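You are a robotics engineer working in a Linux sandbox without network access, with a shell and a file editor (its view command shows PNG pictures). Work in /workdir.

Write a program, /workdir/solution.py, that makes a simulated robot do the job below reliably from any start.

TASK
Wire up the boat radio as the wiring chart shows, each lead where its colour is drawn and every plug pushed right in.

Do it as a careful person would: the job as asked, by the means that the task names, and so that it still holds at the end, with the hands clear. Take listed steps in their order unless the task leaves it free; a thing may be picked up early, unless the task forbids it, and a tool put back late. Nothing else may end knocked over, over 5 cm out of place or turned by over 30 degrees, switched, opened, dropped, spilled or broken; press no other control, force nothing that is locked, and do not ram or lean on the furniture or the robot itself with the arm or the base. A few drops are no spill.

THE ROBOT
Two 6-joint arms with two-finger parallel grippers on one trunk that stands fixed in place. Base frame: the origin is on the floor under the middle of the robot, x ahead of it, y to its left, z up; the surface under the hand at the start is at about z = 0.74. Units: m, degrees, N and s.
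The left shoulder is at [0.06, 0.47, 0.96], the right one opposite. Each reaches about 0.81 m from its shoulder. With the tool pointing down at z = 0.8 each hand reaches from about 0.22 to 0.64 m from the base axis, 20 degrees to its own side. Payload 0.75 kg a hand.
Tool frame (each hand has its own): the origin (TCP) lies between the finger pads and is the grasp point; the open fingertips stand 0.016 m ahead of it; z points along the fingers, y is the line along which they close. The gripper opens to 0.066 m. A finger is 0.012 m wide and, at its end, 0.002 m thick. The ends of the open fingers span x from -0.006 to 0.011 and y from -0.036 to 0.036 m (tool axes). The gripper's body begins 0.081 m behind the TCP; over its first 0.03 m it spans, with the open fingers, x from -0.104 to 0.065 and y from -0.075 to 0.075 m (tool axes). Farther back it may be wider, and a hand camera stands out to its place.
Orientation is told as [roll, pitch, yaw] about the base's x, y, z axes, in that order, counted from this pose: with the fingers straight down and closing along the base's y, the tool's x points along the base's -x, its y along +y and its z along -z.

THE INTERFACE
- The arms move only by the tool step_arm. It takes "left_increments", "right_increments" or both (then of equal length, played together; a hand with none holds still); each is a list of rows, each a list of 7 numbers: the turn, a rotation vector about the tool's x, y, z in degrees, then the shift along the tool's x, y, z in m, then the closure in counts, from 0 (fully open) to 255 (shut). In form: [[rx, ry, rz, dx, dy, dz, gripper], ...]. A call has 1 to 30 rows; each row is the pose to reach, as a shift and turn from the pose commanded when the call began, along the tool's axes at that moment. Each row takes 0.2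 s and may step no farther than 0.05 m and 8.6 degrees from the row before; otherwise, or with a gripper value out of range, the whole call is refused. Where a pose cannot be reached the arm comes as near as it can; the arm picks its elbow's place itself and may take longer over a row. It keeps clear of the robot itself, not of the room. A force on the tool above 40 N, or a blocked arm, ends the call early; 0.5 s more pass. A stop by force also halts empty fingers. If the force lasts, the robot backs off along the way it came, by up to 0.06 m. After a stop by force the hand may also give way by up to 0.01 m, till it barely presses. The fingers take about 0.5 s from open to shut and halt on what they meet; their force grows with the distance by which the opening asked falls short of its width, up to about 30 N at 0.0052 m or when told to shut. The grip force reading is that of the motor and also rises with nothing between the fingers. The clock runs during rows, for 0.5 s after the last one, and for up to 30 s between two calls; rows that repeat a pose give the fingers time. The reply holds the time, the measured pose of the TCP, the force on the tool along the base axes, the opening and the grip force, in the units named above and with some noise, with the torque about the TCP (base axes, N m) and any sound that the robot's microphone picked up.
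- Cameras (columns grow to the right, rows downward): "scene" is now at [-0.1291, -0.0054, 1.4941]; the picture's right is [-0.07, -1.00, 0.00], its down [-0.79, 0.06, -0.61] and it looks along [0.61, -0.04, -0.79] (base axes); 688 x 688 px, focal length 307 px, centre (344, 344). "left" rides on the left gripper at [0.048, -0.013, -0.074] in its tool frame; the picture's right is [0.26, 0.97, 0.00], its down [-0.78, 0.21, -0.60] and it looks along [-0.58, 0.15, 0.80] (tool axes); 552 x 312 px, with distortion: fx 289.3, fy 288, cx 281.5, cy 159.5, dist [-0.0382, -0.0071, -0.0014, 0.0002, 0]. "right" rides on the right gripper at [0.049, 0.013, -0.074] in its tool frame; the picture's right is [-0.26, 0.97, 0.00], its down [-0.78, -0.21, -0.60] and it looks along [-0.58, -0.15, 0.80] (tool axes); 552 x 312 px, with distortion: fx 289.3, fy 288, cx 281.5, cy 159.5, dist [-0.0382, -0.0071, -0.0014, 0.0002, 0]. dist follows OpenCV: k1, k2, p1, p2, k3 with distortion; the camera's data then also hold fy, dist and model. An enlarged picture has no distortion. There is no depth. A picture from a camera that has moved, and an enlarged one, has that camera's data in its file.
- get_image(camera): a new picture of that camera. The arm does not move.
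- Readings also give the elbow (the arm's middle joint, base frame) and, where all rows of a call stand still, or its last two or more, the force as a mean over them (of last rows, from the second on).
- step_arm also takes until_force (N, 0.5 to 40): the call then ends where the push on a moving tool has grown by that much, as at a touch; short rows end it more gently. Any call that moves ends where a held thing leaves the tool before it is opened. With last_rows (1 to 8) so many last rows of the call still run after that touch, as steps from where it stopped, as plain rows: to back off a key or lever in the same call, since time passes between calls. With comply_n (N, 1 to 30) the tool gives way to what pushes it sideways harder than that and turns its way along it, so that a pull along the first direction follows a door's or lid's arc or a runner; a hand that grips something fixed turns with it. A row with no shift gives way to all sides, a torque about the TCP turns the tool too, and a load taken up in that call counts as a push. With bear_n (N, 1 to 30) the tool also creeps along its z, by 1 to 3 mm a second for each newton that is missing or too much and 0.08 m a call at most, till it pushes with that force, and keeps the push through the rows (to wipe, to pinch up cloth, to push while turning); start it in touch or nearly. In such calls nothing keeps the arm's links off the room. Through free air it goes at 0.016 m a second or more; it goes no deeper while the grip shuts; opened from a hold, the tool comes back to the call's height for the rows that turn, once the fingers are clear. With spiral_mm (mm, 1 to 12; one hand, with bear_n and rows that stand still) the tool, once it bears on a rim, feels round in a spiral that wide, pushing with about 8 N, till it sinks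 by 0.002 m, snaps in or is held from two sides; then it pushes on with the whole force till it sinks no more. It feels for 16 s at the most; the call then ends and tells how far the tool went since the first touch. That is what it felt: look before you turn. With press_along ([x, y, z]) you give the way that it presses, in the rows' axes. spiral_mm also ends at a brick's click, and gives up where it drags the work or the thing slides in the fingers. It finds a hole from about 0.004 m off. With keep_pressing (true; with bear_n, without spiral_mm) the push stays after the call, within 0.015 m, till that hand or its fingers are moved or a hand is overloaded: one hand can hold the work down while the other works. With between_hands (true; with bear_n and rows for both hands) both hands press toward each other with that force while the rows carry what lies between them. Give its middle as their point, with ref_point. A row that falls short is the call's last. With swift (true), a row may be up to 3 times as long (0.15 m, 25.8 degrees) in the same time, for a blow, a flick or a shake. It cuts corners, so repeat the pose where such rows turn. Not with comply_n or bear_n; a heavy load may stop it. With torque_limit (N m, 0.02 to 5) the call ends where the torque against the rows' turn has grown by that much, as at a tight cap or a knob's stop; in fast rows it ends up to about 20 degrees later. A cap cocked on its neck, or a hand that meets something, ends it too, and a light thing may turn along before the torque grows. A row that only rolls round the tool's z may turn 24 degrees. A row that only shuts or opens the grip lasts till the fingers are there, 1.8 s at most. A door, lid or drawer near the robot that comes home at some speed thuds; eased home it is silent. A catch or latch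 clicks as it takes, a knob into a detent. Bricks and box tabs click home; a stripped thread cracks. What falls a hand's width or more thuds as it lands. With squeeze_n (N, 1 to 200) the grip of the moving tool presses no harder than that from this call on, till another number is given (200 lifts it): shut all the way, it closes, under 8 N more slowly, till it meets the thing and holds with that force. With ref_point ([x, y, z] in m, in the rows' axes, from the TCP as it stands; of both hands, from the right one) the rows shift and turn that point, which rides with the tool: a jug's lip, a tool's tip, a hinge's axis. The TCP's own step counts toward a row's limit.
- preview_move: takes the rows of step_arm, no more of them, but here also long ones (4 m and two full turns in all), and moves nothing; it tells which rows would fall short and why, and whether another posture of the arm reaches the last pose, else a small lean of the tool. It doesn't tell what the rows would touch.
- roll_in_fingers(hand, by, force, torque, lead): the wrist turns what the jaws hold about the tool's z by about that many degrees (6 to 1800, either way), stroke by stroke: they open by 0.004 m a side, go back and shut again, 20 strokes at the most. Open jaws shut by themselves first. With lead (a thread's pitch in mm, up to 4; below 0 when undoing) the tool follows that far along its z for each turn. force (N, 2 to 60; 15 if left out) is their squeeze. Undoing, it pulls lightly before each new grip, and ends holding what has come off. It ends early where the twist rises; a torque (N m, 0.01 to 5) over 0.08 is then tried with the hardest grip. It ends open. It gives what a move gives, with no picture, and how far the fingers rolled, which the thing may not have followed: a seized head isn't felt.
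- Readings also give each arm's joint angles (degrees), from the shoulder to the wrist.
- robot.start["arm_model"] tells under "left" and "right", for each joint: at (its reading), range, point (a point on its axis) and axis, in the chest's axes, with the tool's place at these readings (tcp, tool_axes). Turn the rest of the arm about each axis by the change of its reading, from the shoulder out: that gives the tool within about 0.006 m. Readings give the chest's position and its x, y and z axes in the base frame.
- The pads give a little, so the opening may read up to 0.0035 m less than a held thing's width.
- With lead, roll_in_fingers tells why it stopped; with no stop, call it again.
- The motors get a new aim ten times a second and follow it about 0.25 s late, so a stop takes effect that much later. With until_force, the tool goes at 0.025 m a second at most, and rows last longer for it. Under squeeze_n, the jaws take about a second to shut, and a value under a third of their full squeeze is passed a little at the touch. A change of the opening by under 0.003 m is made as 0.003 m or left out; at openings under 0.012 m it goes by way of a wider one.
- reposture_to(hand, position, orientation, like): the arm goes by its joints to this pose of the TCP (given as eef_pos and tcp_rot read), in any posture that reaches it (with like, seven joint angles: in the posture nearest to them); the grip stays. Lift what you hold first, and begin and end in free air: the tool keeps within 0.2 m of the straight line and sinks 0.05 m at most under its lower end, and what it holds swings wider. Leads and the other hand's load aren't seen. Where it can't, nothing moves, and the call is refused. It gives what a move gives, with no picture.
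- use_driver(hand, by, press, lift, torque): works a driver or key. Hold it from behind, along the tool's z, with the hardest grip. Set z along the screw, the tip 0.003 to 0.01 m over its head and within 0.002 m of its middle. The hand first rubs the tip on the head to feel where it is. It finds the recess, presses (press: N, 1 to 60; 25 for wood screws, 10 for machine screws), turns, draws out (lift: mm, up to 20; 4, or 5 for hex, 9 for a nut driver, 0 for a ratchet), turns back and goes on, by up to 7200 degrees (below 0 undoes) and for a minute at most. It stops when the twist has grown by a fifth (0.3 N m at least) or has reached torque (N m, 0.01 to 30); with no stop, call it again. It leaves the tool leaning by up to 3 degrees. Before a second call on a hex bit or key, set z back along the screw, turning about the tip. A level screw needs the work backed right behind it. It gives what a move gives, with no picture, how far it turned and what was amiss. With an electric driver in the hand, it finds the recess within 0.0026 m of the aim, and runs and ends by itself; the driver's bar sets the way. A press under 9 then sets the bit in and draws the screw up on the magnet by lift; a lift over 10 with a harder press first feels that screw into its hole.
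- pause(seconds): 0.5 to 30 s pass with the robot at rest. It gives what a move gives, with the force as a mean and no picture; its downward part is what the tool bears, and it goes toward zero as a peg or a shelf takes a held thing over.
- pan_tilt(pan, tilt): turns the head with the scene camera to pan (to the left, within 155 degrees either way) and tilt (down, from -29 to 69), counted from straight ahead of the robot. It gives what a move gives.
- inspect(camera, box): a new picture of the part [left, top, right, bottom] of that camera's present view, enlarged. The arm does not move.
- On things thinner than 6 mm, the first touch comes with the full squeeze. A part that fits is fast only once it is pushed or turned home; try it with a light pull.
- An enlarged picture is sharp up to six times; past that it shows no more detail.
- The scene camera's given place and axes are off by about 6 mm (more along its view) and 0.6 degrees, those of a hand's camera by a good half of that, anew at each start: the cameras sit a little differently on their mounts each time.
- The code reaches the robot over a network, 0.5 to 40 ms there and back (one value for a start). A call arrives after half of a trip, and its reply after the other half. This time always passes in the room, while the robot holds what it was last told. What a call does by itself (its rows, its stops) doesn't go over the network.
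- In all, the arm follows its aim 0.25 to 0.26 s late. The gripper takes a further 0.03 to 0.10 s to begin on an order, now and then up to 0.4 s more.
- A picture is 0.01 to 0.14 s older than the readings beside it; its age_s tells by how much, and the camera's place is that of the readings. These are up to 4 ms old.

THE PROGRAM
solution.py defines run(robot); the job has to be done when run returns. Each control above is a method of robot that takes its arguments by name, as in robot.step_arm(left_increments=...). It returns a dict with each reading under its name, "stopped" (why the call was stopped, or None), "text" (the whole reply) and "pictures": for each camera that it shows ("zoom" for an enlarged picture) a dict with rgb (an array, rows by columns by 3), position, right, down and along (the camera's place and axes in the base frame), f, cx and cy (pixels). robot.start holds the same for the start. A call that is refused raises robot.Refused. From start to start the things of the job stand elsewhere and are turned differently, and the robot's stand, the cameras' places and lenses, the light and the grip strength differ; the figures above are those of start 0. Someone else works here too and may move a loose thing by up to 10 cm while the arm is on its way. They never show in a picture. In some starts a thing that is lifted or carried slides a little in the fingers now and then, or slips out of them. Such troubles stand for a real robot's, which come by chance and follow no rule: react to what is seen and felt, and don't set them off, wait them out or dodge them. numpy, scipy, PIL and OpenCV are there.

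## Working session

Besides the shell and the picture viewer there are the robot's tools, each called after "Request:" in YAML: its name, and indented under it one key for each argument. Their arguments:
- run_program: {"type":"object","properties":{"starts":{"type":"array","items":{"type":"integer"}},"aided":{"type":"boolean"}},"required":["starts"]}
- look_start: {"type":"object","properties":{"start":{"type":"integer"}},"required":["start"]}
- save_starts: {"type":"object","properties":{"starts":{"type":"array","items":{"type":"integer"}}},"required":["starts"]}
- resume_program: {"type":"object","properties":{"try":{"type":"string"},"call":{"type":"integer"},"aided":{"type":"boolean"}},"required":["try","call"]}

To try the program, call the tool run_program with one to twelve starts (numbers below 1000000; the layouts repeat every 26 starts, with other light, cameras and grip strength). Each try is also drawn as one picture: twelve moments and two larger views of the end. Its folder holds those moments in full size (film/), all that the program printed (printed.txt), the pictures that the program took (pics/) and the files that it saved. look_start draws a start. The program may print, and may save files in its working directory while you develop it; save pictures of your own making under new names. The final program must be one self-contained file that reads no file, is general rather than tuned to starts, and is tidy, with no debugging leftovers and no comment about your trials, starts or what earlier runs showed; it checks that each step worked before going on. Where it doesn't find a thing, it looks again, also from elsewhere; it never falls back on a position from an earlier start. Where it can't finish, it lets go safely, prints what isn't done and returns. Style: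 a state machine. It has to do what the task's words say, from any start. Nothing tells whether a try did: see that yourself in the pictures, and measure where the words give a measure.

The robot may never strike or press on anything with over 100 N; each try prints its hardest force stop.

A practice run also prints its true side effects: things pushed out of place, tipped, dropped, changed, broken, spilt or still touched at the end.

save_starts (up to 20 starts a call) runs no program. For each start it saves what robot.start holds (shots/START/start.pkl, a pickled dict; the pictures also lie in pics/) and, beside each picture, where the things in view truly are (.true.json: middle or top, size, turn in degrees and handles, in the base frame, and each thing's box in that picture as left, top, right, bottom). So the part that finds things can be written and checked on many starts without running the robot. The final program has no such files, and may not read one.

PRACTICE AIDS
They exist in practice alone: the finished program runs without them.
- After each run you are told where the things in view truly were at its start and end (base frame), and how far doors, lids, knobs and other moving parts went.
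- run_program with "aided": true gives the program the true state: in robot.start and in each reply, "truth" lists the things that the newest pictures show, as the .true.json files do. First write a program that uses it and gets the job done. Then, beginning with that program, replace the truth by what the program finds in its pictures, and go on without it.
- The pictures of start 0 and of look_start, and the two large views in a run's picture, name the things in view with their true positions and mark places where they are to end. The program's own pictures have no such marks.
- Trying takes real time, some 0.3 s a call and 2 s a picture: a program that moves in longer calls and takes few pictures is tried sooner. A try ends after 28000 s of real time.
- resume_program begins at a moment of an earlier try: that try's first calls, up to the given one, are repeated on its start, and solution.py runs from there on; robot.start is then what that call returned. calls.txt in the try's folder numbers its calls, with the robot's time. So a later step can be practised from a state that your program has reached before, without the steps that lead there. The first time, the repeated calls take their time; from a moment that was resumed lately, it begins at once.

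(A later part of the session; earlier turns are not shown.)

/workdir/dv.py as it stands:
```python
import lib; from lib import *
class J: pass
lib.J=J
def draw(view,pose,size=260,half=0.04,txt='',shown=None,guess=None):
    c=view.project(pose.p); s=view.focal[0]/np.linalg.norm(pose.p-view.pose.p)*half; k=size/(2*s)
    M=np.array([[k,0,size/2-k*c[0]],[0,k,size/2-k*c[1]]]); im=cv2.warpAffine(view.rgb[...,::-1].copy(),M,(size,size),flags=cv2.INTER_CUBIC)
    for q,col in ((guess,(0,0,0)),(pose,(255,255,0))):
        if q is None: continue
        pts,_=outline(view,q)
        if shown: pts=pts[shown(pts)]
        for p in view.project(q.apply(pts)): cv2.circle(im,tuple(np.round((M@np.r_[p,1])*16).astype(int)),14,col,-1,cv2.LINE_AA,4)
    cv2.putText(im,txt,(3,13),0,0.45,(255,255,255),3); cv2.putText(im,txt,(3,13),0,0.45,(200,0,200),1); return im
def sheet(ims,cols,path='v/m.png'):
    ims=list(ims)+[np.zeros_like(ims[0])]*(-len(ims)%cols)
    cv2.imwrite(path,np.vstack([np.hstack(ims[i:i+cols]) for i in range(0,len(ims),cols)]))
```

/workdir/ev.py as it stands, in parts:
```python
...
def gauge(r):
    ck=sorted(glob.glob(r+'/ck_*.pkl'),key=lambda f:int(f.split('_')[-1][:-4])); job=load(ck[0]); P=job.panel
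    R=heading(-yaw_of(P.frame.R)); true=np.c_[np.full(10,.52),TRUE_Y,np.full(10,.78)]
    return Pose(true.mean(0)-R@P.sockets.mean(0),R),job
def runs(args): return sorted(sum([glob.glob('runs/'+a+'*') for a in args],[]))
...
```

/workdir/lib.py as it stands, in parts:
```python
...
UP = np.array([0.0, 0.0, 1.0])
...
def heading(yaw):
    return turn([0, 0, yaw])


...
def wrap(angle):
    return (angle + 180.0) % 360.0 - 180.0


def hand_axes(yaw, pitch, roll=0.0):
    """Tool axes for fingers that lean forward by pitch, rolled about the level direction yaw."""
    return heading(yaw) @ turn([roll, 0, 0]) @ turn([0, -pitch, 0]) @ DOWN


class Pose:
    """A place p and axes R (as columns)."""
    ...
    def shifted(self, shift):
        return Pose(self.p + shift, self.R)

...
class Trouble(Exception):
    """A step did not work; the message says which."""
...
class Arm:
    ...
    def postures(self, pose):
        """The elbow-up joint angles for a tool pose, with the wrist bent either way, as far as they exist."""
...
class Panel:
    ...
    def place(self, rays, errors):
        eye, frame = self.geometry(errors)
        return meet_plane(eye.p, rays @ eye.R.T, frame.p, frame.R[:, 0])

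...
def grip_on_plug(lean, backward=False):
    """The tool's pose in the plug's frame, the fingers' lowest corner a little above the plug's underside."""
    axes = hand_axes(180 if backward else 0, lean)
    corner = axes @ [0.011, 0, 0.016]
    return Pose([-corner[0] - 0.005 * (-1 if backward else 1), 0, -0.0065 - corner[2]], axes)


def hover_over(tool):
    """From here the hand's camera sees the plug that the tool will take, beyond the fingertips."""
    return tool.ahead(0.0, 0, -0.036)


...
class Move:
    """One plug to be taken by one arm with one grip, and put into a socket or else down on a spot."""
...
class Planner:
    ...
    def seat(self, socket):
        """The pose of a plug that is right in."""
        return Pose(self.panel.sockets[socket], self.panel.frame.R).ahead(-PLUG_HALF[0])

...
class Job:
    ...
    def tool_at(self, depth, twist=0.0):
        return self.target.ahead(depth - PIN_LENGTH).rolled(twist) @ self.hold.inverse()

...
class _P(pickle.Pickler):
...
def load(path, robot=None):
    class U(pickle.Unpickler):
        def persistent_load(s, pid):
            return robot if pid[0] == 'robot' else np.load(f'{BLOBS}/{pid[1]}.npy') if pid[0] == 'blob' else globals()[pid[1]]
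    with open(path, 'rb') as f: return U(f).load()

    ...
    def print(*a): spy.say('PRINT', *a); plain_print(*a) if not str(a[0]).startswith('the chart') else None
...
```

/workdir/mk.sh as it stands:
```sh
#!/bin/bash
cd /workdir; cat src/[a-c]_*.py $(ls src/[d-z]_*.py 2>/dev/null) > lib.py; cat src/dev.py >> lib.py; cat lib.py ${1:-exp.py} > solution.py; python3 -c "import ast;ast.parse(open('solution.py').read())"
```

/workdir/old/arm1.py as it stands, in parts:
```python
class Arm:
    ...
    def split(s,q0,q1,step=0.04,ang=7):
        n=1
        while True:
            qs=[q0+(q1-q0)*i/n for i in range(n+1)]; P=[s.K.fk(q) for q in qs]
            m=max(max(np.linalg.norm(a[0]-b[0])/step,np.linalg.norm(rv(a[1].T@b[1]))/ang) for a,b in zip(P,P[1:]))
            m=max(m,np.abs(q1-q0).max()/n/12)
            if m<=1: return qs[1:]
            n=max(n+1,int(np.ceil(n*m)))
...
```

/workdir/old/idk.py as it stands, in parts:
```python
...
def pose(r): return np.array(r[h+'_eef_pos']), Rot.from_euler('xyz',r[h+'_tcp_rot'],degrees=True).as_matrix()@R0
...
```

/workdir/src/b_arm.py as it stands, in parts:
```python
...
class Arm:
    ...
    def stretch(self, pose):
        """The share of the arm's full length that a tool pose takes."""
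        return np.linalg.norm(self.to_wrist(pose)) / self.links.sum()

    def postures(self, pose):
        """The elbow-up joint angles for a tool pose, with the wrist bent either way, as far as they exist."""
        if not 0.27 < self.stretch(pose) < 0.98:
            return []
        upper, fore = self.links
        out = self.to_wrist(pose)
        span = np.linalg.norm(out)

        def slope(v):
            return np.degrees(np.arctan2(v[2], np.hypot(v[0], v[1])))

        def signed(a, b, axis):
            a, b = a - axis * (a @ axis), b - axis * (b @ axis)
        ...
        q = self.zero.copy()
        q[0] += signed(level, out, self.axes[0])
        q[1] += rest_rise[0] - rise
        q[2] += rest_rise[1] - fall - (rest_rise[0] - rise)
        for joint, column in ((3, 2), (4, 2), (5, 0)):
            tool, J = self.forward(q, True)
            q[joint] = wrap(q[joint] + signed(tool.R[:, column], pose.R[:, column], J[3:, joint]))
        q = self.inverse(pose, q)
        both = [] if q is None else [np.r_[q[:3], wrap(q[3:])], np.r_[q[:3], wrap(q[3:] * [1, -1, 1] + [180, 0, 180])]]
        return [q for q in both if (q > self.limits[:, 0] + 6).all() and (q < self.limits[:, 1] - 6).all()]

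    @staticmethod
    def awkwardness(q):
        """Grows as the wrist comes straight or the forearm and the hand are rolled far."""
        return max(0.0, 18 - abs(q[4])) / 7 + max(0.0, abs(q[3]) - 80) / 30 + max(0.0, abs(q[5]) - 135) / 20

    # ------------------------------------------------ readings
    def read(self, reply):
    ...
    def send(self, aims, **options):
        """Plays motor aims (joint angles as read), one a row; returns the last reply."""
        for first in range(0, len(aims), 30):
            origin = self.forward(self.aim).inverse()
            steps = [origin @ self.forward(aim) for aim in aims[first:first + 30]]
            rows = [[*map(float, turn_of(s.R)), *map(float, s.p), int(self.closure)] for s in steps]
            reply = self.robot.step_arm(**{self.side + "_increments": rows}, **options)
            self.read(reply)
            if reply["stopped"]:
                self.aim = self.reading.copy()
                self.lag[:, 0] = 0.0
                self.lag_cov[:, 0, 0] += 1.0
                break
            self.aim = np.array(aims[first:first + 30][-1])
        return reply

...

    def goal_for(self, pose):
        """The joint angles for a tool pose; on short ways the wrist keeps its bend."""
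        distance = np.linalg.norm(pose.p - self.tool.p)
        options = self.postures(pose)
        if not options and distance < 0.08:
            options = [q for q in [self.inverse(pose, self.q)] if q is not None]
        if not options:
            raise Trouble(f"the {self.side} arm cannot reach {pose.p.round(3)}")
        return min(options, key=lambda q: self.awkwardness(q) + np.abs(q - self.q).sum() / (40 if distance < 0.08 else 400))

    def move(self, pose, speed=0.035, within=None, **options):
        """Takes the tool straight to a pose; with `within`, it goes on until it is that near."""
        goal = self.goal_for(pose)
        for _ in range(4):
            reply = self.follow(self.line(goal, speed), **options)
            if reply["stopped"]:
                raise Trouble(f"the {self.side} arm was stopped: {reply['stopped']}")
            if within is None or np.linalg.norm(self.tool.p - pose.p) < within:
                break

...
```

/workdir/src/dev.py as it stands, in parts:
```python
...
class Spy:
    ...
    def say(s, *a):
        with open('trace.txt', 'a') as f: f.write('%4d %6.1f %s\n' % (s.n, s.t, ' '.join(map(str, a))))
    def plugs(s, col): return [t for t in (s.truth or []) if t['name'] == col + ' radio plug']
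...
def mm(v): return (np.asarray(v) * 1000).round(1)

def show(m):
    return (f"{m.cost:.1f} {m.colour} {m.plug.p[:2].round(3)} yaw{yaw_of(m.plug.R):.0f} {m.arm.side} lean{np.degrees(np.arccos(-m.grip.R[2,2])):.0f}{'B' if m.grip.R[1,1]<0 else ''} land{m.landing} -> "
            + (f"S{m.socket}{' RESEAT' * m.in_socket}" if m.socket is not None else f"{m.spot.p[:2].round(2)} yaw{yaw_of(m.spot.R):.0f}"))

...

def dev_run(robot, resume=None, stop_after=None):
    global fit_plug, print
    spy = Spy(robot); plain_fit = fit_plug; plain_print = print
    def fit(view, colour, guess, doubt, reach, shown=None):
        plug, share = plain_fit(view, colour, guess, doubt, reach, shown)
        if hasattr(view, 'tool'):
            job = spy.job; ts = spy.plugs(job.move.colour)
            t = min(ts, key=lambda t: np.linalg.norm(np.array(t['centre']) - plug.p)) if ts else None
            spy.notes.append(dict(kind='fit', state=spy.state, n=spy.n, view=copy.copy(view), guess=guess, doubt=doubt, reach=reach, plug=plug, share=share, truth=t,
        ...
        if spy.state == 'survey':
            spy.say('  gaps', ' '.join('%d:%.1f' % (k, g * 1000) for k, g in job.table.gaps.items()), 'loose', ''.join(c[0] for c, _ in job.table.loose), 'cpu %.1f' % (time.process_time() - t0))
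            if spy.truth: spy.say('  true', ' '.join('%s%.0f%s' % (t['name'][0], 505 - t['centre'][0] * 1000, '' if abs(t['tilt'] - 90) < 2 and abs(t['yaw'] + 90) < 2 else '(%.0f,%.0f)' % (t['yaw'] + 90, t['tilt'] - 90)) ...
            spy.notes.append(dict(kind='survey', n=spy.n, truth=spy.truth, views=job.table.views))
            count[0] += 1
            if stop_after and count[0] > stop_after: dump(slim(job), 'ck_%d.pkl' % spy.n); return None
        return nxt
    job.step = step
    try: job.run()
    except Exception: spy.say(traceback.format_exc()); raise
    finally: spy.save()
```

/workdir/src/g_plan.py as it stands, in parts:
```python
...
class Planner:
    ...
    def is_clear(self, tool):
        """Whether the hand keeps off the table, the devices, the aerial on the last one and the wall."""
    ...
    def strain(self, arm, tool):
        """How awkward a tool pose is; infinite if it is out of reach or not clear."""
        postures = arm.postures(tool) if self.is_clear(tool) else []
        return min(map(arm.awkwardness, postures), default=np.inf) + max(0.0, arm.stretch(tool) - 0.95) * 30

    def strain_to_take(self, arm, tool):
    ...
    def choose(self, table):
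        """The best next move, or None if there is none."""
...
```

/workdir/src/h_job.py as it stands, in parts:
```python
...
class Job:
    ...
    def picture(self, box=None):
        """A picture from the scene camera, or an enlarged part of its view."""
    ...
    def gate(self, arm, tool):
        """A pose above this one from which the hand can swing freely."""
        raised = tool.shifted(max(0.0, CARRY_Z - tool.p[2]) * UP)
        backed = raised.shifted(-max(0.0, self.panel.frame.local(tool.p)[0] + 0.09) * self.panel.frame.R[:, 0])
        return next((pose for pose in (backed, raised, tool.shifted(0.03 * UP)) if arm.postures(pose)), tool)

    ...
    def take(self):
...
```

```bash
cd /workdir && cat > t16.py <<'E'
from ev import *
import re
Q=[]
for r in runs(['0']):
    try: log,notes=load(r+'/log.pkl')
    except Exception as e: continue
    for i,(name,k,rep) in enumerate(log):
        for side in ('left','right'):
            if side+'_increments' in k and side+'_joint angles' in rep: Q.append((r,i,side,rep[side+'_joint angles']))
A=np.array([q[3] for q in Q]); print(len(A)); print(A.min(0),A.max(0))
for i in np.argsort(-A[:,3])[:40:2]: print(Q[i])
G,job=gauge('runs/021_start3'); arm=job.arms['right']
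print('lean feasibility at table level (yaw0), elbow / wrist')
for y in (-0.55,-0.47,-0.4,-0.33,-0.25,-0.15):
  for x in (0.32,0.36,0.40,0.44,0.48):
    out=[]
    for lean in (0,10,20,25,30,35):
        ps=arm.postures(Pose([x,y,0.748],np.eye(3))@grip_on_plug(lean)); ph=arm.postures(hover_over(Pose([x,y,0.748],np.eye(3))@grip_on_plug(lean)))
        if ps and ph:
            q=min(ps,key=arm.awkwardness); h=min(ph,key=arm.awkwardness); out.append('%2d: e%3d/%3d w%3d/%3d'%(lean,q[2],h[2],q[4],h[4]))
        else: out.append('%2d: --               '%lean)
    print('%.2f %.2f'%(x,y),' | '.join(out))
E
python3 t16.py
```

```text
1405
[ -20.2  -21.4    0.    44.7 -124.2  -27.  -138.2] [ 78.3  63.7   0.  157.9 112.8 101.4 147.3]
('runs/021_start1', 121, 'right', [20.3, 9.2, 0.0, 157.9, 24.9, -21.4, -8.0])
('runs/021_start1', 125, 'right', [18.2, 13.2, 0.0, 153.9, 23.4, -21.2, -8.2])
('runs/021_start1', 123, 'right', [18.3, 12.9, 0.0, 153.7, 23.1, -20.4, -8.1])
('runs/021_start1', 126, 'right', [18.1, 19.9, 0.0, 153.2, 18.1, -26.8, -2.9])
('runs/020_start2', 169, 'right', [31.0, 11.4, 0.0, 146.2, -79.7, 24.5, 132.1])
('runs/020_start2', 168, 'right', [31.3, 3.7, 0.0, 145.4, -63.9, 27.0, 114.4])
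('runs/021_start1', 285, 'right', [30.6, 6.3, 0.0, 145.0, -19.1, -4.8, 16.6])
('runs/021_start3', 347, 'right', [7.9, 6.5, 0.0, 144.1, 64.2, 4.6, -53.3])
('runs/021_start3', 340, 'right', [6.8, 2.2, 0.0, 144.0, 74.2, 3.9, -62.2])
('runs/021_start3', 341, 'right', [7.2, 6.0, 0.0, 143.9, 94.0, 4.3, -81.9])
('runs/021_start3', 346, 'right', [6.8, 5.6, 0.0, 143.8, 73.8, 4.8, -61.5])
('runs/020_start2', 173, 'right', [27.3, 20.0, 0.0, 143.6, -97.4, 23.2, 146.9])
('runs/021_start3', 349, 'right', [3.1, -8.1, 0.0, 143.3, 35.7, 29.2, -25.8])
('runs/020_start2', 176, 'right', [27.3, 5.1, 0.0, 143.1, -64.2, 25.9, 110.7])
('runs/021_start1', 290, 'right', [30.8, 18.3, 0.0, 140.8, -7.7, -12.4, 4.6])
('runs/021_start3', 29, 'right', [2.4, 6.2, 0.0, 140.7, 75.8, 23.2, -58.0])
('runs/021_start1', 295, 'right', [30.8, 9.1, 0.0, 140.5, -23.4, -2.9, 20.9])
('runs/021_start1', 293, 'right', [30.7, 22.8, 0.0, 140.3, -5.5, -16.1, 2.9])
('runs/020_start0', 36, 'right', [3.5, 6.3, 0.0, 140.2, 75.3, 23.4, -59.8])
('runs/020_start2', 28, 'right', [3.6, 5.7, 0.0, 140.1, 75.2, 22.2, -60.1])
lean feasibility at table level (yaw0), elbow / wrist
0.32 -0.55  0: e136/136 w 25/ 33 | 10: e144/144 w 12/ 20 | 20: e151/153 w -8/  9 | 25: e154/156 w-15/-11 | 30: --                | 35: --               
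0.36 -0.55  0: e128/127 w 30/ 36 | 10: e136/137 w 16/ 23 | 20: e143/145 w  6/ 10 | 25: e146/149 w-11/ -9 | 30: e149/153 w-19/-14 | 35: e152/156 w-28/-23
0.40 -0.55  0: e119/119 w 34/ 40 | 10: e127/128 w 20/ 26 | 20: e135/137 w  7/ 12 | 25: e138/142 w -7/  8 | 30: e142/145 w-14/-11 | 35: e145/149 w-22/-19
0.44 -0.55  0: e110/109 w 39/ 45 | 10: e118/120 w 25/ 30 | 20: e127/129 w 10/ 15 | 25: e130/133 w  6/  9 | 30: e134/138 w-10/ -8 | 35: e137/141 w-17/-15
0.48 -0.55  0: e 99/ 99 w 44/ 49 | 10: e109/110 w 29/ 34 | 20: e118/120 w 15/ 19 | 25: e122/125 w  8/ 11 | 30: e125/129 w -7/  7 | 35: e129/133 w-13/-11
0.32 -0.47  0: e139/138 w 24/ 32 | 10: e146/147 w  9/ 18 | 20: e154/156 w -6/  2 | 25: --                | 30: --                | 35: --               
0.36 -0.47  0: e130/130 w 28/ 35 | 10: e138/139 w 14/ 21 | 20: e146/148 w -1/  5 | 25: e149/152 w-10/ -3 | 30: e152/156 w-19/-12 | 35: --               
0.40 -0.47  0: e121/121 w 33/ 39 | 10: e130/131 w 18/ 25 | 20: e137/140 w  3/  9 | 25: e141/144 w -5/  0 | 30: e144/148 w-14/ -8 | 35: e147/152 w-23/-18
0.44 -0.47  0: e112/111 w 38/ 44 | 10: e121/122 w 23/ 29 | 20: e129/131 w  7/ 12 | 25: e133/136 w  0/  4 | 30: e136/140 w -9/ -4 | 35: e139/144 w-18/-14
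0.48 -0.47  0: e101/101 w 43/ 48 | 10: e111/112 w 28/ 33 | 20: e120/122 w 12/ 17 | 25: e124/127 w  4/  8 | 30: e127/132 w -3/  0 | 35: e131/136 w-12/ -9
0.32 -0.40  0: e137/136 w 25/ 33 | 10: e144/145 w 11/ 19 | 20: e151/153 w -7/  8 | 25: e155/157 w-15/-10 | 30: --                | 35: --               
0.36 -0.40  0: e128/128 w 29/ 36 | 10: e136/137 w 15/ 22 | 20: e144/146 w  5/  9 | 25: e147/150 w-10/ -8 | 30: e150/154 w-19/-14 | 35: e153/157 w-28/-23
0.40 -0.40  0: e119/119 w 34/ 40 | 10: e128/129 w 20/ 26 | 20: e136/138 w  6/ 11 | 25: e139/142 w -7/  7 | 30: e142/146 w-14/-10 | 35: e145/150 w-23/-19
0.44 -0.40  0: e110/110 w 39/ 44 | 10: e119/120 w 24/ 30 | 20: e127/130 w 10/ 14 | 25: e131/134 w  5/  8 | 30: e134/138 w-10/ -7 | 35: e137/142 w-17/-15
0.48 -0.40  0: e100/ 99 w 44/ 49 | 10: e109/111 w 29/ 34 | 20: e118/121 w 14/ 18 | 25: e122/126 w  7/ 11 | 30: e126/130 w -6/  6 | 35: e129/134 w-13/-11
0.32 -0.33  0: e131/131 w 28/ 35 | 10: e138/139 w 16/ 23 | 20: e145/146 w 11/ 15 | 25: e147/150 w-15/ 16 | 30: e150/153 w-22/-20 | 35: e152/155 w-29/-27
0.36 -0.33  0: e123/123 w 32/ 38 | 10: e131/132 w 19/ 26 | 20: e138/140 w 11/ 16 | 25: e141/143 w-13/ 14 | 30: e143/147 w-18/-18 | 35: e146/150 w-26/-24
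0.40 -0.33  0: e115/114 w 36/ 42 | 10: e123/124 w 23/ 29 | 20: e130/132 w 12/ 17 | 25: e133/136 w 11/ 14 | 30: e136/140 w-15/-15 | 35: e139/143 w-22/-20
0.44 -0.33  0: e105/105 w 41/ 46 | 10: e114/115 w 27/ 32 | 20: e122/124 w 15/ 19 | 25: e126/129 w 11/ 14 | 30: e129/133 w-13/ 13 | 35: e132/136 w-18/-17
0.48 -0.33  0: e 95/ 95 w 46/ 51 | 10: e105/106 w 32/ 36 | 20: e113/116 w 18/ 22 | 25: e117/121 w 13/ 16 | 30: e121/125 w 11/ 13 | 35: e124/129 w-15/-15
0.32 -0.25  0: e121/121 w 33/ 39 | 10: e128/128 w 23/ 29 | 20: e133/135 w 19/ 23 | 25: e135/137 w 20/ 23 | 30: e138/140 w 24/ 26 | 35: e139/142 w-29/ 30
0.36 -0.25  0: e114/113 w 37/ 43 | 10: e121/122 w 26/ 31 | 20: e127/129 w 19/ 23 | 25: e130/132 w 19/ 22 | 30: e132/135 w 21/ 24 | 35: e134/137 w-26/ 27
0.40 -0.25  0: e106/105 w 41/ 46 | 10: e113/114 w 29/ 34 | 20: e120/122 w 20/ 24 | 25: e123/126 w 19/ 22 | 30: e126/129 w 20/ 22 | 35: e128/132 w-23/ 25
0.44 -0.25  0: e 96/ 96 w 46/ 51 | 10: e105/106 w 33/ 38 | 20: e113/115 w 22/ 26 | 25: e116/119 w 19/ 22 | 30: e119/123 w 19/ 21 | 35: e122/126 w-21/ 23
0.48 -0.25  0: e 86/ 86 w 51/ 56 | 10: e 96/ 97 w 38/ 41 | 20: e104/107 w 25/ 29 | 25: e108/111 w 21/ 24 | 30: e111/115 w 19/ 21 | 35: e115/119 w 19/ 21
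0.32 -0.15  0: e104/104 w 42/ 47 | 10: e110/110 w 34/ 39 | 20: e115/116 w 29/ 34 | 25: e117/118 w 29/ 33 | 30: e118/120 w 31/ 34 | 35: e120/122 w 34/ 36
0.36 -0.15  0: e 97/ 96 w 46/ 50 | 10: e104/104 w 36/ 41 | 20: e109/111 w 30/ 34 | 25: e112/114 w 29/ 33 | 30: e114/116 w 30/ 33 | 35: e116/118 w 32/ 34
0.40 -0.15  0: e 89/ 88 w 50/ 54 | 10: e 96/ 97 w 39/ 43 | 20: e103/105 w 31/ 35 | 25: e106/108 w 29/ 33 | 30: e108/111 w 29/ 32 | 35: e111/114 w 30/ 33
0.44 -0.15  0: e 79/ 79 w 55/ 59 | 10: e 88/ 89 w 43/ 47 | 20: e 96/ 98 w 34/ 37 | 25: e 99/102 w 30/ 33 | 30: e102/105 w 29/ 31 | 35: e105/108 w 29/ 31
0.48 -0.15  0: e 68/ 67 w 61/ 65 | 10: e 78/ 80 w 47/ 51 | 20: e 87/ 90 w 36/ 39 | 25: e 91/ 94 w 32/ 35 | 30: e 95/ 98 w 30/ 32 | 35: e 98/102 w 29/ 31
```

```bash
cd /workdir && python3 - <<'E'
p='src/b_arm.py'; s=open(p).read()
s=s.replace('''    def postures(self, pose):
        """The elbow-up joint angles for a tool pose, with the wrist bent either way, as far as they exist."""
        if not 0.27 < self.stretch(pose) < 0.98:
            return []
''','''    def posture(self, pose):
        """The joint angles for a tool pose with the elbow up and the wrist bent down, or None."""
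        if not 0.27 < self.stretch(pose) < 0.98:
            return None
''')
s=s.replace('''        both = [] if q is None else [np.r_[q[:3], wrap(q[3:])], np.r_[q[:3], wrap(q[3:] * [1, -1, 1] + [180, 0, 180])]]
        return [q for q in both if (q > self.limits[:, 0] + 6).all() and (q < self.limits[:, 1] - 6).all()]
''','''        if q is None:
            return None
        q[3:] = wrap(q[3:] if wrap(q[4]) > 0 else q[3:] * [1, -1, 1] + [180, 0, 180])
        return q if (q > self.limits[:, 0] + 6).all() and (q < self.limits[:, 1] - 6).all() and q[4] > 8 else None
''')
s=s.replace('''        return max(0.0, 18 - abs(q[4])) / 7 + max(0.0, abs(q[3]) - 80) / 30 + max(0.0, abs(q[5]) - 135) / 20
''','''        if q is None or q[4] < 12 or abs(q[3]) > 125:
            return np.inf
        return max(0.0, 20 - q[4]) / 6 + max(0.0, abs(q[3]) - 80) / 30 + max(0.0, abs(q[5]) - 135) / 20
''')
s=s.replace('''            if reply["stopped"]:
                self.aim = self.reading.copy()
                self.lag[:, 0] = 0.0
                self.lag_cov[:, 0, 0] += 1.0
                break
''','''            if "out of reach" in reply["text"]:
                reply["stopped"] = reply["stopped"] or "a pose is out of reach"
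            if reply["stopped"]:
                self.aim = self.reading.copy()
                self.lag[:, 0] = 0.0
                self.lag_cov[:, 0, 0] += 1.0
                break
''')
a=s.index('    def goal_for(self, pose):'); b=s.index('    def move(self')
s=s[:a]+s[b:]
s=s.replace('''        goal = self.goal_for(pose)
''','''        goal = self.posture(pose)
        if goal is None:
            raise Trouble(f"the {self.side} arm cannot reach {pose.p.round(3)}")
''')
open(p,'w').write(s)
p='src/g_plan.py'; s=open(p).read()
s=s.replace('''        postures = arm.postures(tool) if self.is_clear(tool) else []
        return min(map(arm.awkwardness, postures), default=np.inf) + max(0.0, arm.stretch(tool) - 0.95) * 30
''','''        if not self.is_clear(tool):
            return np.inf
        return arm.awkwardness(arm.posture(tool)) + max(0.0, arm.stretch(tool) - 0.95) * 30
''')
open(p,'w').write(s)
p='src/h_job.py'; s=open(p).read()
s=s.replace("if arm.postures(pose)), tool)","if arm.posture(pose) is not None), tool)")
open(p,'w').write(s)
p='src/dev.py'; s=open(p).read()
s=s.replace("def dev_run(robot, resume=None, stop_after=None):","def dev_run(robot, resume=None, stop_after=None, script=None):")
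s=s.replace("    try: job.run()\n","    try: script(job, spy) if script else job.run()\n")
open(p,'w').write(s)
E
cat > exp.py <<'E'
def script(job, spy):
    job.choose(); spy.say(show(job.move)); job.take(); arm = job.move.arm
    def snap(tag):
        v = job.picture(); cv2.imwrite('s_%s.png' % tag, v.rgb[..., ::-1])
        spy.say(tag, 'held', mm((arm.tool @ job.hold).p), 'F', arm.force.round(0), [(mm(t['centre']).tolist(), round(t['yaw'] + 90), round(t['tilt'])) for t in spy.plugs('green')],
            [(mm(t['centre']).tolist()) for t in spy.plugs('yellow')])
    job.robot.pan_tilt(pan=10, tilt=38)
    arm.move(job.gate(arm, arm.tool)); snap('a')
    for i, (z, lean) in enumerate(((0.92, 40), (1.0, 45), (1.08, 50), (1.15, 55), (1.24, 60))):
        arm.move(Pose([0.42, 0.22, z], hand_axes(0, lean)), speed=0.025); snap('b%d' % i)
    for i in range(2):
        job.robot.pause(seconds=0.5); snap('c%d' % i)
    arm.move(Pose([0.40, 0.0, 1.24], hand_axes(-20, 65)), speed=0.025); snap('d0')
    for i in range(1, 3):
        job.robot.pause(seconds=0.5); snap('d%d' % i)
def run(robot): dev_run(robot, resume=('runs/021_start1', 205), script=script)
E
./mk.sh; ls runs/021_start1 | grep ck_2
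```

```text
ck_200.pkl
ck_205.pkl
ck_212.pkl
ck_217.pkl
ck_227.pkl
ck_232.pkl
ck_248.pkl
ck_253.pkl
ck_262.pkl
ck_267.pkl
ck_280.pkl
ck_285.pkl
ck_295.pkl
```

Request:
resume_program:
  try: "runs/021_start1"
  call: 205
  aided: true

```text
start 1: the program crashed; ended at 311 s after 13 calls; force stops 0; side effects: rs white lead a is still touched; picture: runs/022_start1/film.png
truly, at the start (base frame, m): yellow radio lead middle [0.3, -0.035, 0.744]; yellow radio plug middle [0.418, -0.021, 0.748], turned -107.0 degrees; yellow radio plug middle [0.391, -0.113, 0.748], turned -106.0 degrees; red radio lead middle [0.284, 0.052, 0.743]; red radio plug middle [0.402, 0.032, 0.748], turned -123.0 degrees; red radio plug middle [0.35, -0.048, 0.748], turned -123.0 degrees; green radio lead middle [0.352, 0.154, 0.743]; green radio plug middle [0.435, 0.241, 0.748], turned -67.0 degrees; green radio plug middle [0.472, 0.152, 0.748], turned -67.0 degrees; white radio lead middle [0.247, -0.364, 0.743]; white radio plug middle [0.356, -0.314, 0.748], turned -89.0 degrees; white radio plug middle [0.358, -0.41, 0.748], turned -89.0 degrees; blue radio lead middle [0.331, -0.152, 0.743]; blue radio plug middle [0.453, -0.164, 0.748], turned -121.0 degrees; blue radio plug middle [0.403, -0.246, 0.748], turned -121.0 degrees
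truly, at the end (base frame, m): yellow radio lead middle [0.398, 0.243, 0.76]; yellow radio plug middle [0.505, 0.295, 0.78], turned -90.0 degrees; yellow radio plug middle [0.505, 0.19, 0.78], turned -90.0 degrees; red radio lead middle [0.361, 0.043, 0.753]; red radio plug middle [0.407, 0.034, 0.748], turned -141.0 degrees; red radio plug middle [0.505, 0.028, 0.78], turned -90.0 degrees; green radio lead middle [0.352, 0.154, 0.743]; green radio plug middle [0.435, 0.241, 0.748], turned -67.0 degrees; green radio plug middle [0.472, 0.152, 0.748], turned -67.0 degrees; white radio lead middle [0.361, -0.356, 0.769]; white radio plug middle [0.376, -0.278, 0.814], turned -57.0 degrees; white radio plug middle [0.505, -0.325, 0.78], turned -90.0 degrees; blue radio lead middle [0.331, -0.152, 0.743]; blue radio plug middle [0.453, -0.164, 0.748], turned -121.0 degrees; blue radio plug middle [0.403, -0.246, 0.748], turned -121.0 degrees
Traceback (most recent call last):
  File "solution.py", line 1643, in run
    def run(robot): dev_run(robot, resume=('runs/021_start1', 205), script=script)
                    ~~~~~~~^^^^^^^^^^^^^^^^^^^^^^^^^^^^^^^^^^^^^^^^^^^^^^^^^^^^^^^
  File "solution.py", line 1625, in dev_run
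    try: script(job, spy) if script else job.run()
         ~~~~~~^^^^^^^^^^
  File "solution.py", line 1637, in script
    arm.move(Pose([0.42, 0.22, z], hand_axes(0, lean)), speed=0.025); snap('b%d' % i)
    ~~~~~~~~^^^^^^^^^^^^^^^^^^^^^^^^^^^^^^^^^^^^^^^^^^^^^^^^^^^^^^^^
  File "solution.py", line 410, in move
    raise Trouble(f"the {self.side} arm cannot reach {pose.p.round(3)}")
<run_path>.Trouble: the right arm cannot reach [0.42 0.22 0.92]
```

```bash
cd /workdir && python3 - <<'E'
s=open('exp.py').read()
s=s.replace("job.choose(); spy.say","plug = max((p for c, p in job.table.loose if c == 'green'), key=lambda p: p.p[1]); job.move = Move(0, 'green', plug, job.arms['left'], grip_on_plug(25), socket=4); spy.say")
open('exp.py','w').write(s)
E
./mk.sh
```

```text
(no output)
```

Request:
resume_program:
  try: "runs/021_start1"
  call: 205
  aided: true

```text
start 1: the program ran to its end; ended at 325 s after 30 calls; force stops 0; side effects: rs green lead a is still touched; picture: runs/023_start1/film.png
truly, at the start (base frame, m): yellow radio lead middle [0.3, -0.035, 0.744]; yellow radio plug middle [0.418, -0.021, 0.748], turned -107.0 degrees; yellow radio plug middle [0.391, -0.113, 0.748], turned -106.0 degrees; red radio lead middle [0.284, 0.052, 0.743]; red radio plug middle [0.402, 0.032, 0.748], turned -123.0 degrees; red radio plug middle [0.35, -0.048, 0.748], turned -123.0 degrees; green radio lead middle [0.352, 0.154, 0.743]; green radio plug middle [0.435, 0.241, 0.748], turned -67.0 degrees; green radio plug middle [0.472, 0.152, 0.748], turned -67.0 degrees; white radio lead middle [0.247, -0.364, 0.743]; white radio plug middle [0.356, -0.314, 0.748], turned -89.0 degrees; white radio plug middle [0.358, -0.41, 0.748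], turned -89.0 degrees; blue radio lead middle [0.331, -0.152, 0.743]; blue radio plug middle [0.453, -0.164, 0.748], turned -121.0 degrees; blue radio plug middle [0.403, -0.246, 0.748], turned -121.0 degrees
truly, at the end (base frame, m): yellow radio lead middle [0.398, 0.244, 0.76]; yellow radio plug middle [0.505, 0.295, 0.78], turned -90.0 degrees; yellow radio plug middle [0.505, 0.19, 0.78], turned -90.0 degrees; red radio lead middle [0.361, 0.043, 0.753]; red radio plug middle [0.407, 0.034, 0.748], turned -141.0 degrees; red radio plug middle [0.505, 0.028, 0.78], turned -90.0 degrees; green radio lead middle [0.362, 0.007, 1.041]; green radio plug middle [0.404, -0.007, 1.231], turned -110.0 degrees; green radio plug middle [0.352, -0.012, 0.838], turned 73.0 degrees; white radio lead middle [0.362, -0.362, 0.753]; white radio plug middle [0.377, -0.277, 0.748], turned -58.0 degrees; white radio plug middle [0.505, -0.325, 0.78], turned -90.0 degrees; blue radio lead middle [0.331, -0.152, 0.743]; blue radio plug middle [0.453, -0.164, 0.748], turned -121.0 degrees; blue radio plug middle [0.403, -0.246, 0.748], turned -121.0 degrees
```

```bash
cd /workdir && cat runs/023_start1/trace.txt | cut -c1-250; python3 - <<'E'
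import cv2,numpy as np
ims=[cv2.imread('/workdir/runs/023_start1/s_%s.png'%t)[60:560,120:520] for t in 'a b0 b1 b2 b3 b4 c1 d2'.split()]
cv2.imwrite('/workdir/v/m.png',np.vstack([np.hstack(ims[:4]),np.hstack(ims[4:])]))
E
```

```text
 205    0.0 0.0 green [0.437 0.244] yaw23 left lean25 land0.0 -> S4
 208  300.7   fit share 0.79 moved [ 0.8  0.1 -0.5] [0.5 0.9 1.5] w 30.0 vs truth [ 2.4  3.3 -0.5] 1.4 -0.9
 212  304.8   fit share 0.98 moved [-0.4  0.2  0.4] [-0.3  1.   1.2] w 14.8 vs truth [2.4 2.9 0.6] 0.7 -0.9
 215  307.5 a held [433.8 243.1 812.2] F [ 2. -1. -5.] [([432.0, 240.0, 812.0], 25, 90), ([472.0, 152.0, 748.0], 23, 90)] [[505.0, 295.0, 780.0]]
 217  309.7 b0 held [423.9 220.4 909.7] F [ 3. -4. -3.] [([422.0, 218.0, 909.0], 1, 105), ([472.0, 153.0, 748.0], 17, 90)] [[505.0, 295.0, 780.0], [505.0, 190.0, 780.0]]
 219  311.5 b1 held [425.8 223.3 991.3] F [ 1.  0. -4.] [([424.0, 221.0, 991.0], 0, 110), ([480.0, 137.0, 748.0], 215, 90)] [[505.0, 295.0, 780.0], [505.0, 190.0, 780.0]]
 221  313.3 b2 held [ 425.8  221.4 1070.1] F [ 1.  1. -3.] [([424.0, 219.0, 1069.0], 0, 115), ([463.0, 144.0, 752.0], 241, 72)] [[505.0, 295.0, 780.0], [505.0, 190.0, 780.0]]
 223  315.1 b3 held [ 426.6  222.1 1140.1] F [ 1. -0. -4.] [([425.0, 220.0, 1139.0], 0, 120), ([408.0, 190.0, 762.0], 184, 28)] [[505.0, 295.0, 780.0], [505.0, 190.0, 780.0]]
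 225  317.1 b4 held [ 427.3  219.9 1231.1] F [-3.  4. -6.] [([426.0, 218.0, 1230.0], 0, 125), ([423.0, 199.0, 841.0], 186, 12)] [[505.0, 295.0, 780.0], [505.0, 190.0, 780.0]]
 227  318.2 c0 held [ 427.3  219.9 1231.1] F [-3.  4. -6.] [([426.0, 217.0, 1230.0], 0, 125), ([416.0, 203.0, 840.0], 184, 10)] [[505.0, 295.0, 780.0], [505.0, 190.0, 780.0]]
 229  319.3 c1 held [ 427.3  219.9 1231.1] F [-3.  4. -6.] [([426.0, 217.0, 1230.0], 0, 125), ([402.0, 209.0, 839.0], 183, 8)] [[505.0, 295.0, 780.0], [505.0, 190.0, 780.0]]
 231  322.3 d0 held [ 407.    -4.7 1231.1] F [-4.  8. -6.] [([404.0, -7.0, 1231.0], -20, 130), ([329.0, 18.0, 839.0], 161, 3)] [[505.0, 295.0, 780.0], [505.0, 190.0, 780.0]]
 233  323.4 d1 held [ 407.    -4.7 1231.1] F [-4.  8. -6.] [([404.0, -7.0, 1231.0], -20, 130), ([341.0, 0.0, 838.0], 163, 3)] [[505.0, 295.0, 780.0], [505.0, 190.0, 780.0]]
 235  324.5 d2 held [ 407.    -4.7 1231.1] F [-4.  8. -6.] [([404.0, -7.0, 1231.0], -20, 130), ([353.0, -14.0, 838.0], 164, 5)] [[505.0, 295.0, 780.0], [505.0, 190.0, 780.0]]
```

View /workdir/v/m.png

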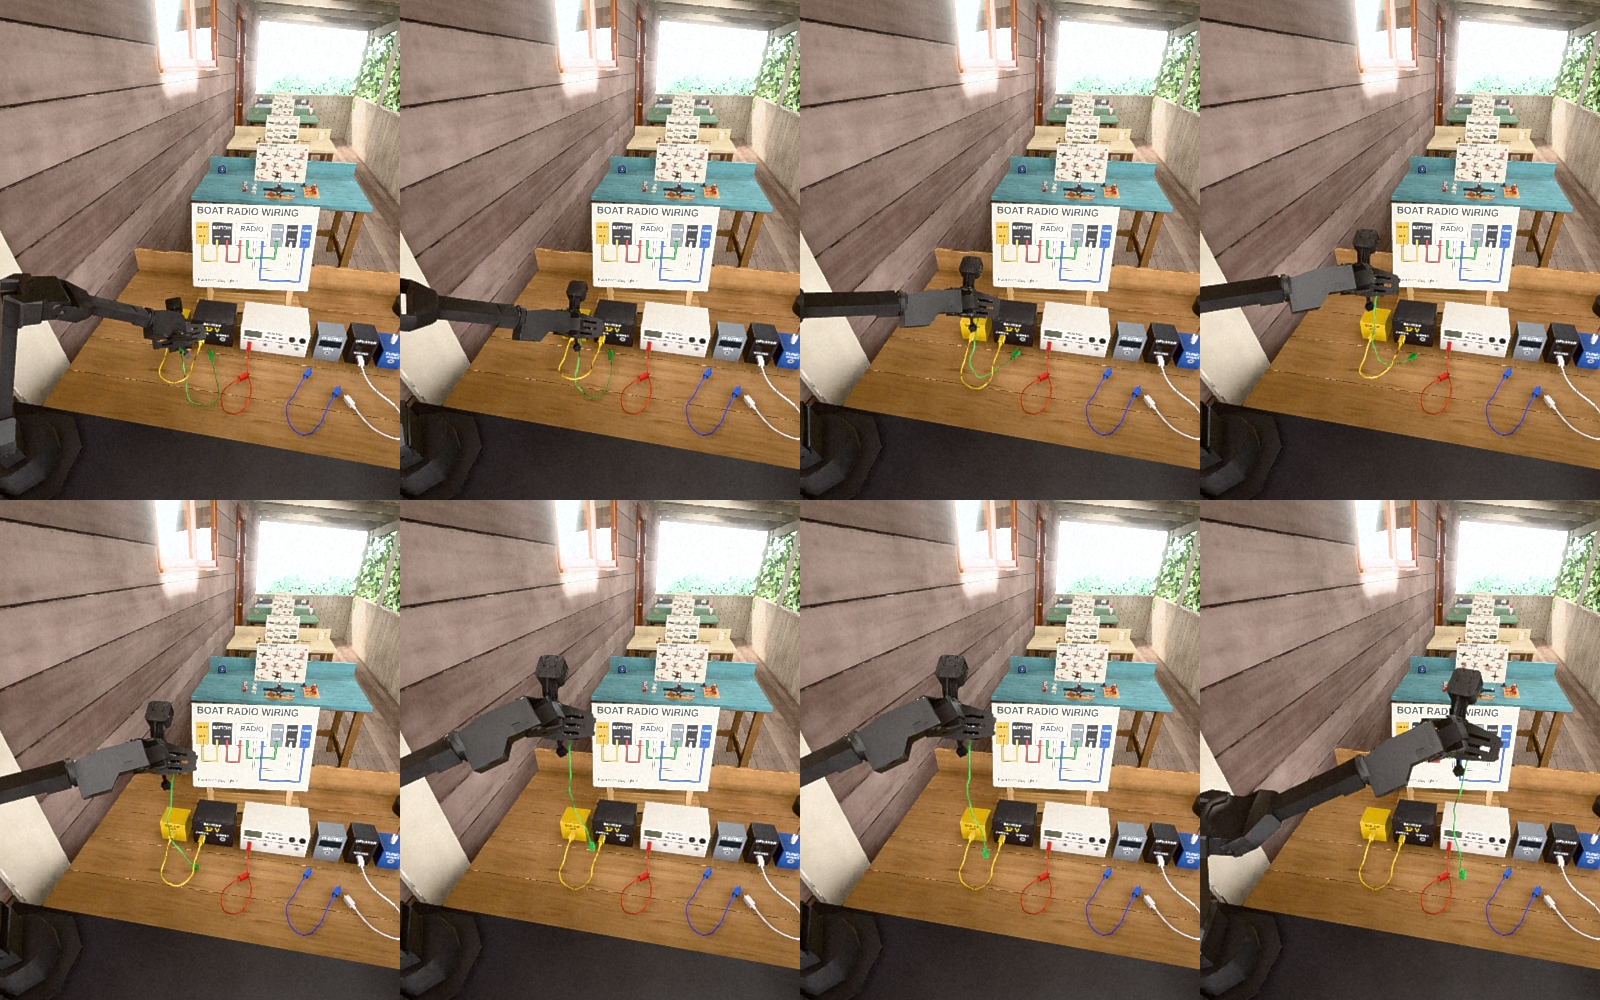

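```bash
cd /workdir && cat > exp.py <<'E'
def script(job, spy):
    plug = max((p for c, p in job.table.loose if c == 'green'), key=lambda p: p.p[1]); job.move = Move(0, 'green', plug, job.arms['left'], grip_on_plug(30), socket=4)
    job.take(); arm = job.move.arm
    def snap(tag, pic=False):
        v = job.picture()
        if pic: cv2.imwrite('s_%s.png' % tag, v.rgb[..., ::-1])
        spy.say(tag, 'held', mm((arm.tool @ job.hold).p), [(mm(t['centre']).tolist(), round(wrap(t['yaw'] + 90)), round(t['tilt'])) for t in spy.plugs('green')][-1:])
    def top(place):
        best = None
        for yaw in range(-75, 76, 15):
            for lean in (45, 60, 75):
                axes = hand_axes(yaw, lean)
                pose = Pose(np.r_[place[:2], 1.21] + heading(yaw) @ [0.04, 0, 0], axes)
                c = arm.awkwardness(arm.posture(pose)) + max(0, arm.stretch(pose) - 0.93) * 30 + abs(yaw) / 100 + abs(lean - 60) / 60
                if best is None or c < best[0]: best = (c, pose)
        return best[1]
    arm.move(job.gate(arm, arm.tool)); arm.move(top(plug.p + [-0.04, 0, 0]), speed=0.03)
    for i, (socket, P) in enumerate(((3, (0.40, 0.36)), (3, (0.30, 0.28)), (0, (0.30, 0.02)), (1, (0.42, 0.45)), (0, (0.28, 0.1)), (4, (0.28, 0.2)))):
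        P = np.array(P); T = top(P); arm.move(T, speed=0.03); snap('top%d %s' % (i, P))
        job.target = job.planner.seat(socket); end = job.tool_at(-0.08).shifted(0.02 * UP)
        arm.move(T.shifted(-0.06 * UP), speed=0.02); snap(' touch')
        via = Pose(np.r_[P + 0.6 * (end.p[:2] - P), 1.03], hand_axes(0, 45))
        arm.move(via, speed=0.03); snap(' via')
        arm.move(end, speed=0.03); snap(' end')
        arm.move(job.tool_at(-0.02), speed=0.03); snap('in%d' % i, True)
        arm.move(end); arm.move(top(P * 0.5 + 0.5 * end.p[:2]))
def run(robot): dev_run(robot, resume=('runs/021_start1', 205), script=script)
E
./mk.sh
```

```text
(no output)
```

Request:
resume_program:
  try: "runs/021_start1"
  call: 205
  aided: true

```text
start 1: the program ran to its end; ended at 410 s after 82 calls; force stops 0; side effects: rs green lead a is still touched; picture: runs/024_start1/film.png
truly, at the start (base frame, m): yellow radio lead middle [0.3, -0.035, 0.744]; yellow radio plug middle [0.418, -0.021, 0.748], turned -107.0 degrees; yellow radio plug middle [0.391, -0.113, 0.748], turned -106.0 degrees; red radio lead middle [0.284, 0.052, 0.743]; red radio plug middle [0.402, 0.032, 0.748], turned -123.0 degrees; red radio plug middle [0.35, -0.048, 0.748], turned -123.0 degrees; green radio lead middle [0.352, 0.154, 0.743]; green radio plug middle [0.435, 0.241, 0.748], turned -67.0 degrees; green radio plug middle [0.472, 0.152, 0.748], turned -67.0 degrees; white radio lead middle [0.247, -0.364, 0.743]; white radio plug middle [0.356, -0.314, 0.748], turned -89.0 degrees; white radio plug middle [0.358, -0.41, 0.748], turned -89.0 degrees; blue radio lead middle [0.331, -0.152, 0.743]; blue radio plug middle [0.453, -0.164, 0.748],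 turned -121.0 degrees; blue radio plug middle [0.403, -0.246, 0.748], turned -121.0 degrees
truly, at the end (base frame, m): yellow radio lead middle [0.398, 0.244, 0.757]; yellow radio plug middle [0.504, 0.296, 0.779], turned -92.0 degrees; yellow radio plug middle [0.504, 0.191, 0.78], turned -92.0 degrees; red radio lead middle [0.378, 0.055, 0.751]; red radio plug middle [0.449, 0.038, 0.748], turned -138.0 degrees; red radio plug middle [0.504, 0.029, 0.779], turned -92.0 degrees; green radio lead middle [0.329, 0.133, 1.017]; green radio plug middle [0.392, 0.089, 1.199], turned -91.0 degrees; green radio plug middle [0.296, 0.174, 0.819], turned 84.0 degrees; white radio lead middle [0.362, -0.362, 0.753]; white radio plug middle [0.377, -0.277, 0.748], turned -58.0 degrees; white radio plug middle [0.505, -0.325, 0.78], turned -90.0 degrees; blue radio lead middle [0.331, -0.152, 0.743]; blue radio plug middle [0.453, -0.164, 0.748], turned -121.0 degrees; blue radio plug middle [0.403, -0.246, 0.748], turned -121.0 degrees
```

```bash
cd /workdir && cat runs/024_start1/trace.txt | cut -c1-250; python3 - <<'E'
import cv2,numpy as np
ims=[cv2.resize(cv2.imread('/workdir/runs/024_start1/s_in%d.png'%t)[300:480,130:430],None,fx=1.75,fy=1.75) for t in range(6)]
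cv2.imwrite('/workdir/v/m.png',np.vstack([np.hstack(ims[:3]),np.hstack(ims[3:])]))
E
```

```text
 208  300.9   fit share 0.77 moved [ 1.   0.1 -0.4] [0.5 0.8 1.8] w 30.0 vs truth [ 2.7  3.4 -0.4] 1.7 -0.8
 213  306.4   fit share 0.90 moved [-0.6  0.4  0.8] [-0.   0.6  0.7] w 14.8 vs truth [2.  3.7 0.9] 1.7 -0.3
 217  313.7 top0 [0.4  0.36] held [ 447.1  362.8 1197.8] [([348.0, 365.0, 813.0], -180, 6)]
 219  315.5  touch held [ 446.9  362.4 1140.2] [([357.0, 364.0, 765.0], -176, 6)]
 221  318.3  via held [ 414.1  160.3 1018.5] [([346.0, 333.0, 749.0], -107, 85)]
 223  321.3  end held [418.6  30.8 799.5] [([346.0, 332.0, 748.0], -107, 90)]
 225  322.9 in0 held [467.9  22.8 778.7] [([345.0, 331.0, 748.0], -105, 90)]
 229  330.4 top1 [0.3  0.28] held [ 345.6  283.  1202.5] [([317.0, 284.0, 811.0], -176, 6)]
 231  332.2  touch held [ 348.6  281.8 1139.6] [([317.0, 289.0, 763.0], -172, 20)]
 233  334.8  via held [ 375.7  130.3 1017.7] [([313.0, 260.0, 749.0], -114, 87)]
 235  337.6  end held [419.1  31.6 799.4] [([313.0, 260.0, 748.0], -114, 90)]
 237  339.2 in1 held [467.6  24.5 778.1] [([313.0, 260.0, 748.0], -114, 90)]
 241  346.6 top2 [0.3  0.02] held [ 346.9    9.1 1200.5] [([304.0, 52.0, 810.0], 166, 6)]
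 243  348.3  touch held [ 346.3    7.4 1139.3] [([297.0, 35.0, 764.0], 171, 12)]
 245  350.9  via held [ 374.8  189.9 1019.4] [([293.0, 60.0, 753.0], 120, 82)]
 247  353.7  end held [415.6 296.5 799.8] [([321.0, 69.0, 750.0], -61, 90)]
 249  355.3 in2 held [465.9 292.2 775. ] [([321.0, 69.0, 750.0], -61, 90)]
 253  363.7 top3 [0.42 0.45] held [ 466.7  459.  1196.8] [([420.0, 467.0, 805.0], -178, 3)]
 255  365.5  touch held [ 466.8  449.9 1137.8] [([416.0, 453.0, 764.0], -159, 16)]
 257  368.1  via held [ 423.6  294.1 1021.5] [([406.0, 427.0, 748.0], -126, 88)]
 259  370.9  end held [418.2 187.8 802.3] [([406.0, 427.0, 748.0], -126, 90)]
 261  372.4 in3 held [471.  182.7 779.8] [([406.0, 426.0, 748.0], -130, 90)]
 265  380.6 top4 [0.28 0.1 ] held [ 326.8  100.7 1202.1] [([276.0, 17.0, 820.0], -173, 15)]
 267  382.4  touch held [ 327.3   99.9 1140.2] [([280.0, 41.0, 763.0], -176, 24)]
 269  384.7  via held [ 367.6  219.1 1019.7] [([280.0, 57.0, 751.0], -172, 78)]
 271  387.5  end held [416.4 294.7 800.4] [([295.0, 63.0, 748.0], -71, 90)]
 273  389.1 in4 held [466.1 289.6 775.1] [([295.0, 63.0, 748.0], -73, 90)]
 277  395.8 top5 [0.28 0.2 ] held [ 327.4  203.4 1203. ] [([281.0, 221.0, 809.0], -178, 4)]
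 279  397.6  touch held [ 330.8  202.2 1139.6] [([271.0, 207.0, 764.0], 176, 15)]
 281  400.0  via held [ 370.    67.4 1019.7] [([267.0, 181.0, 748.0], -91, 90)]
 283  402.8  end held [421.7 -20.1 800.4] [([269.0, 181.0, 748.0], -97, 90)]
 285  404.4 in5 held [479.  -20.9 779.1] [([270.0, 180.0, 748.0], -100, 90)]
```

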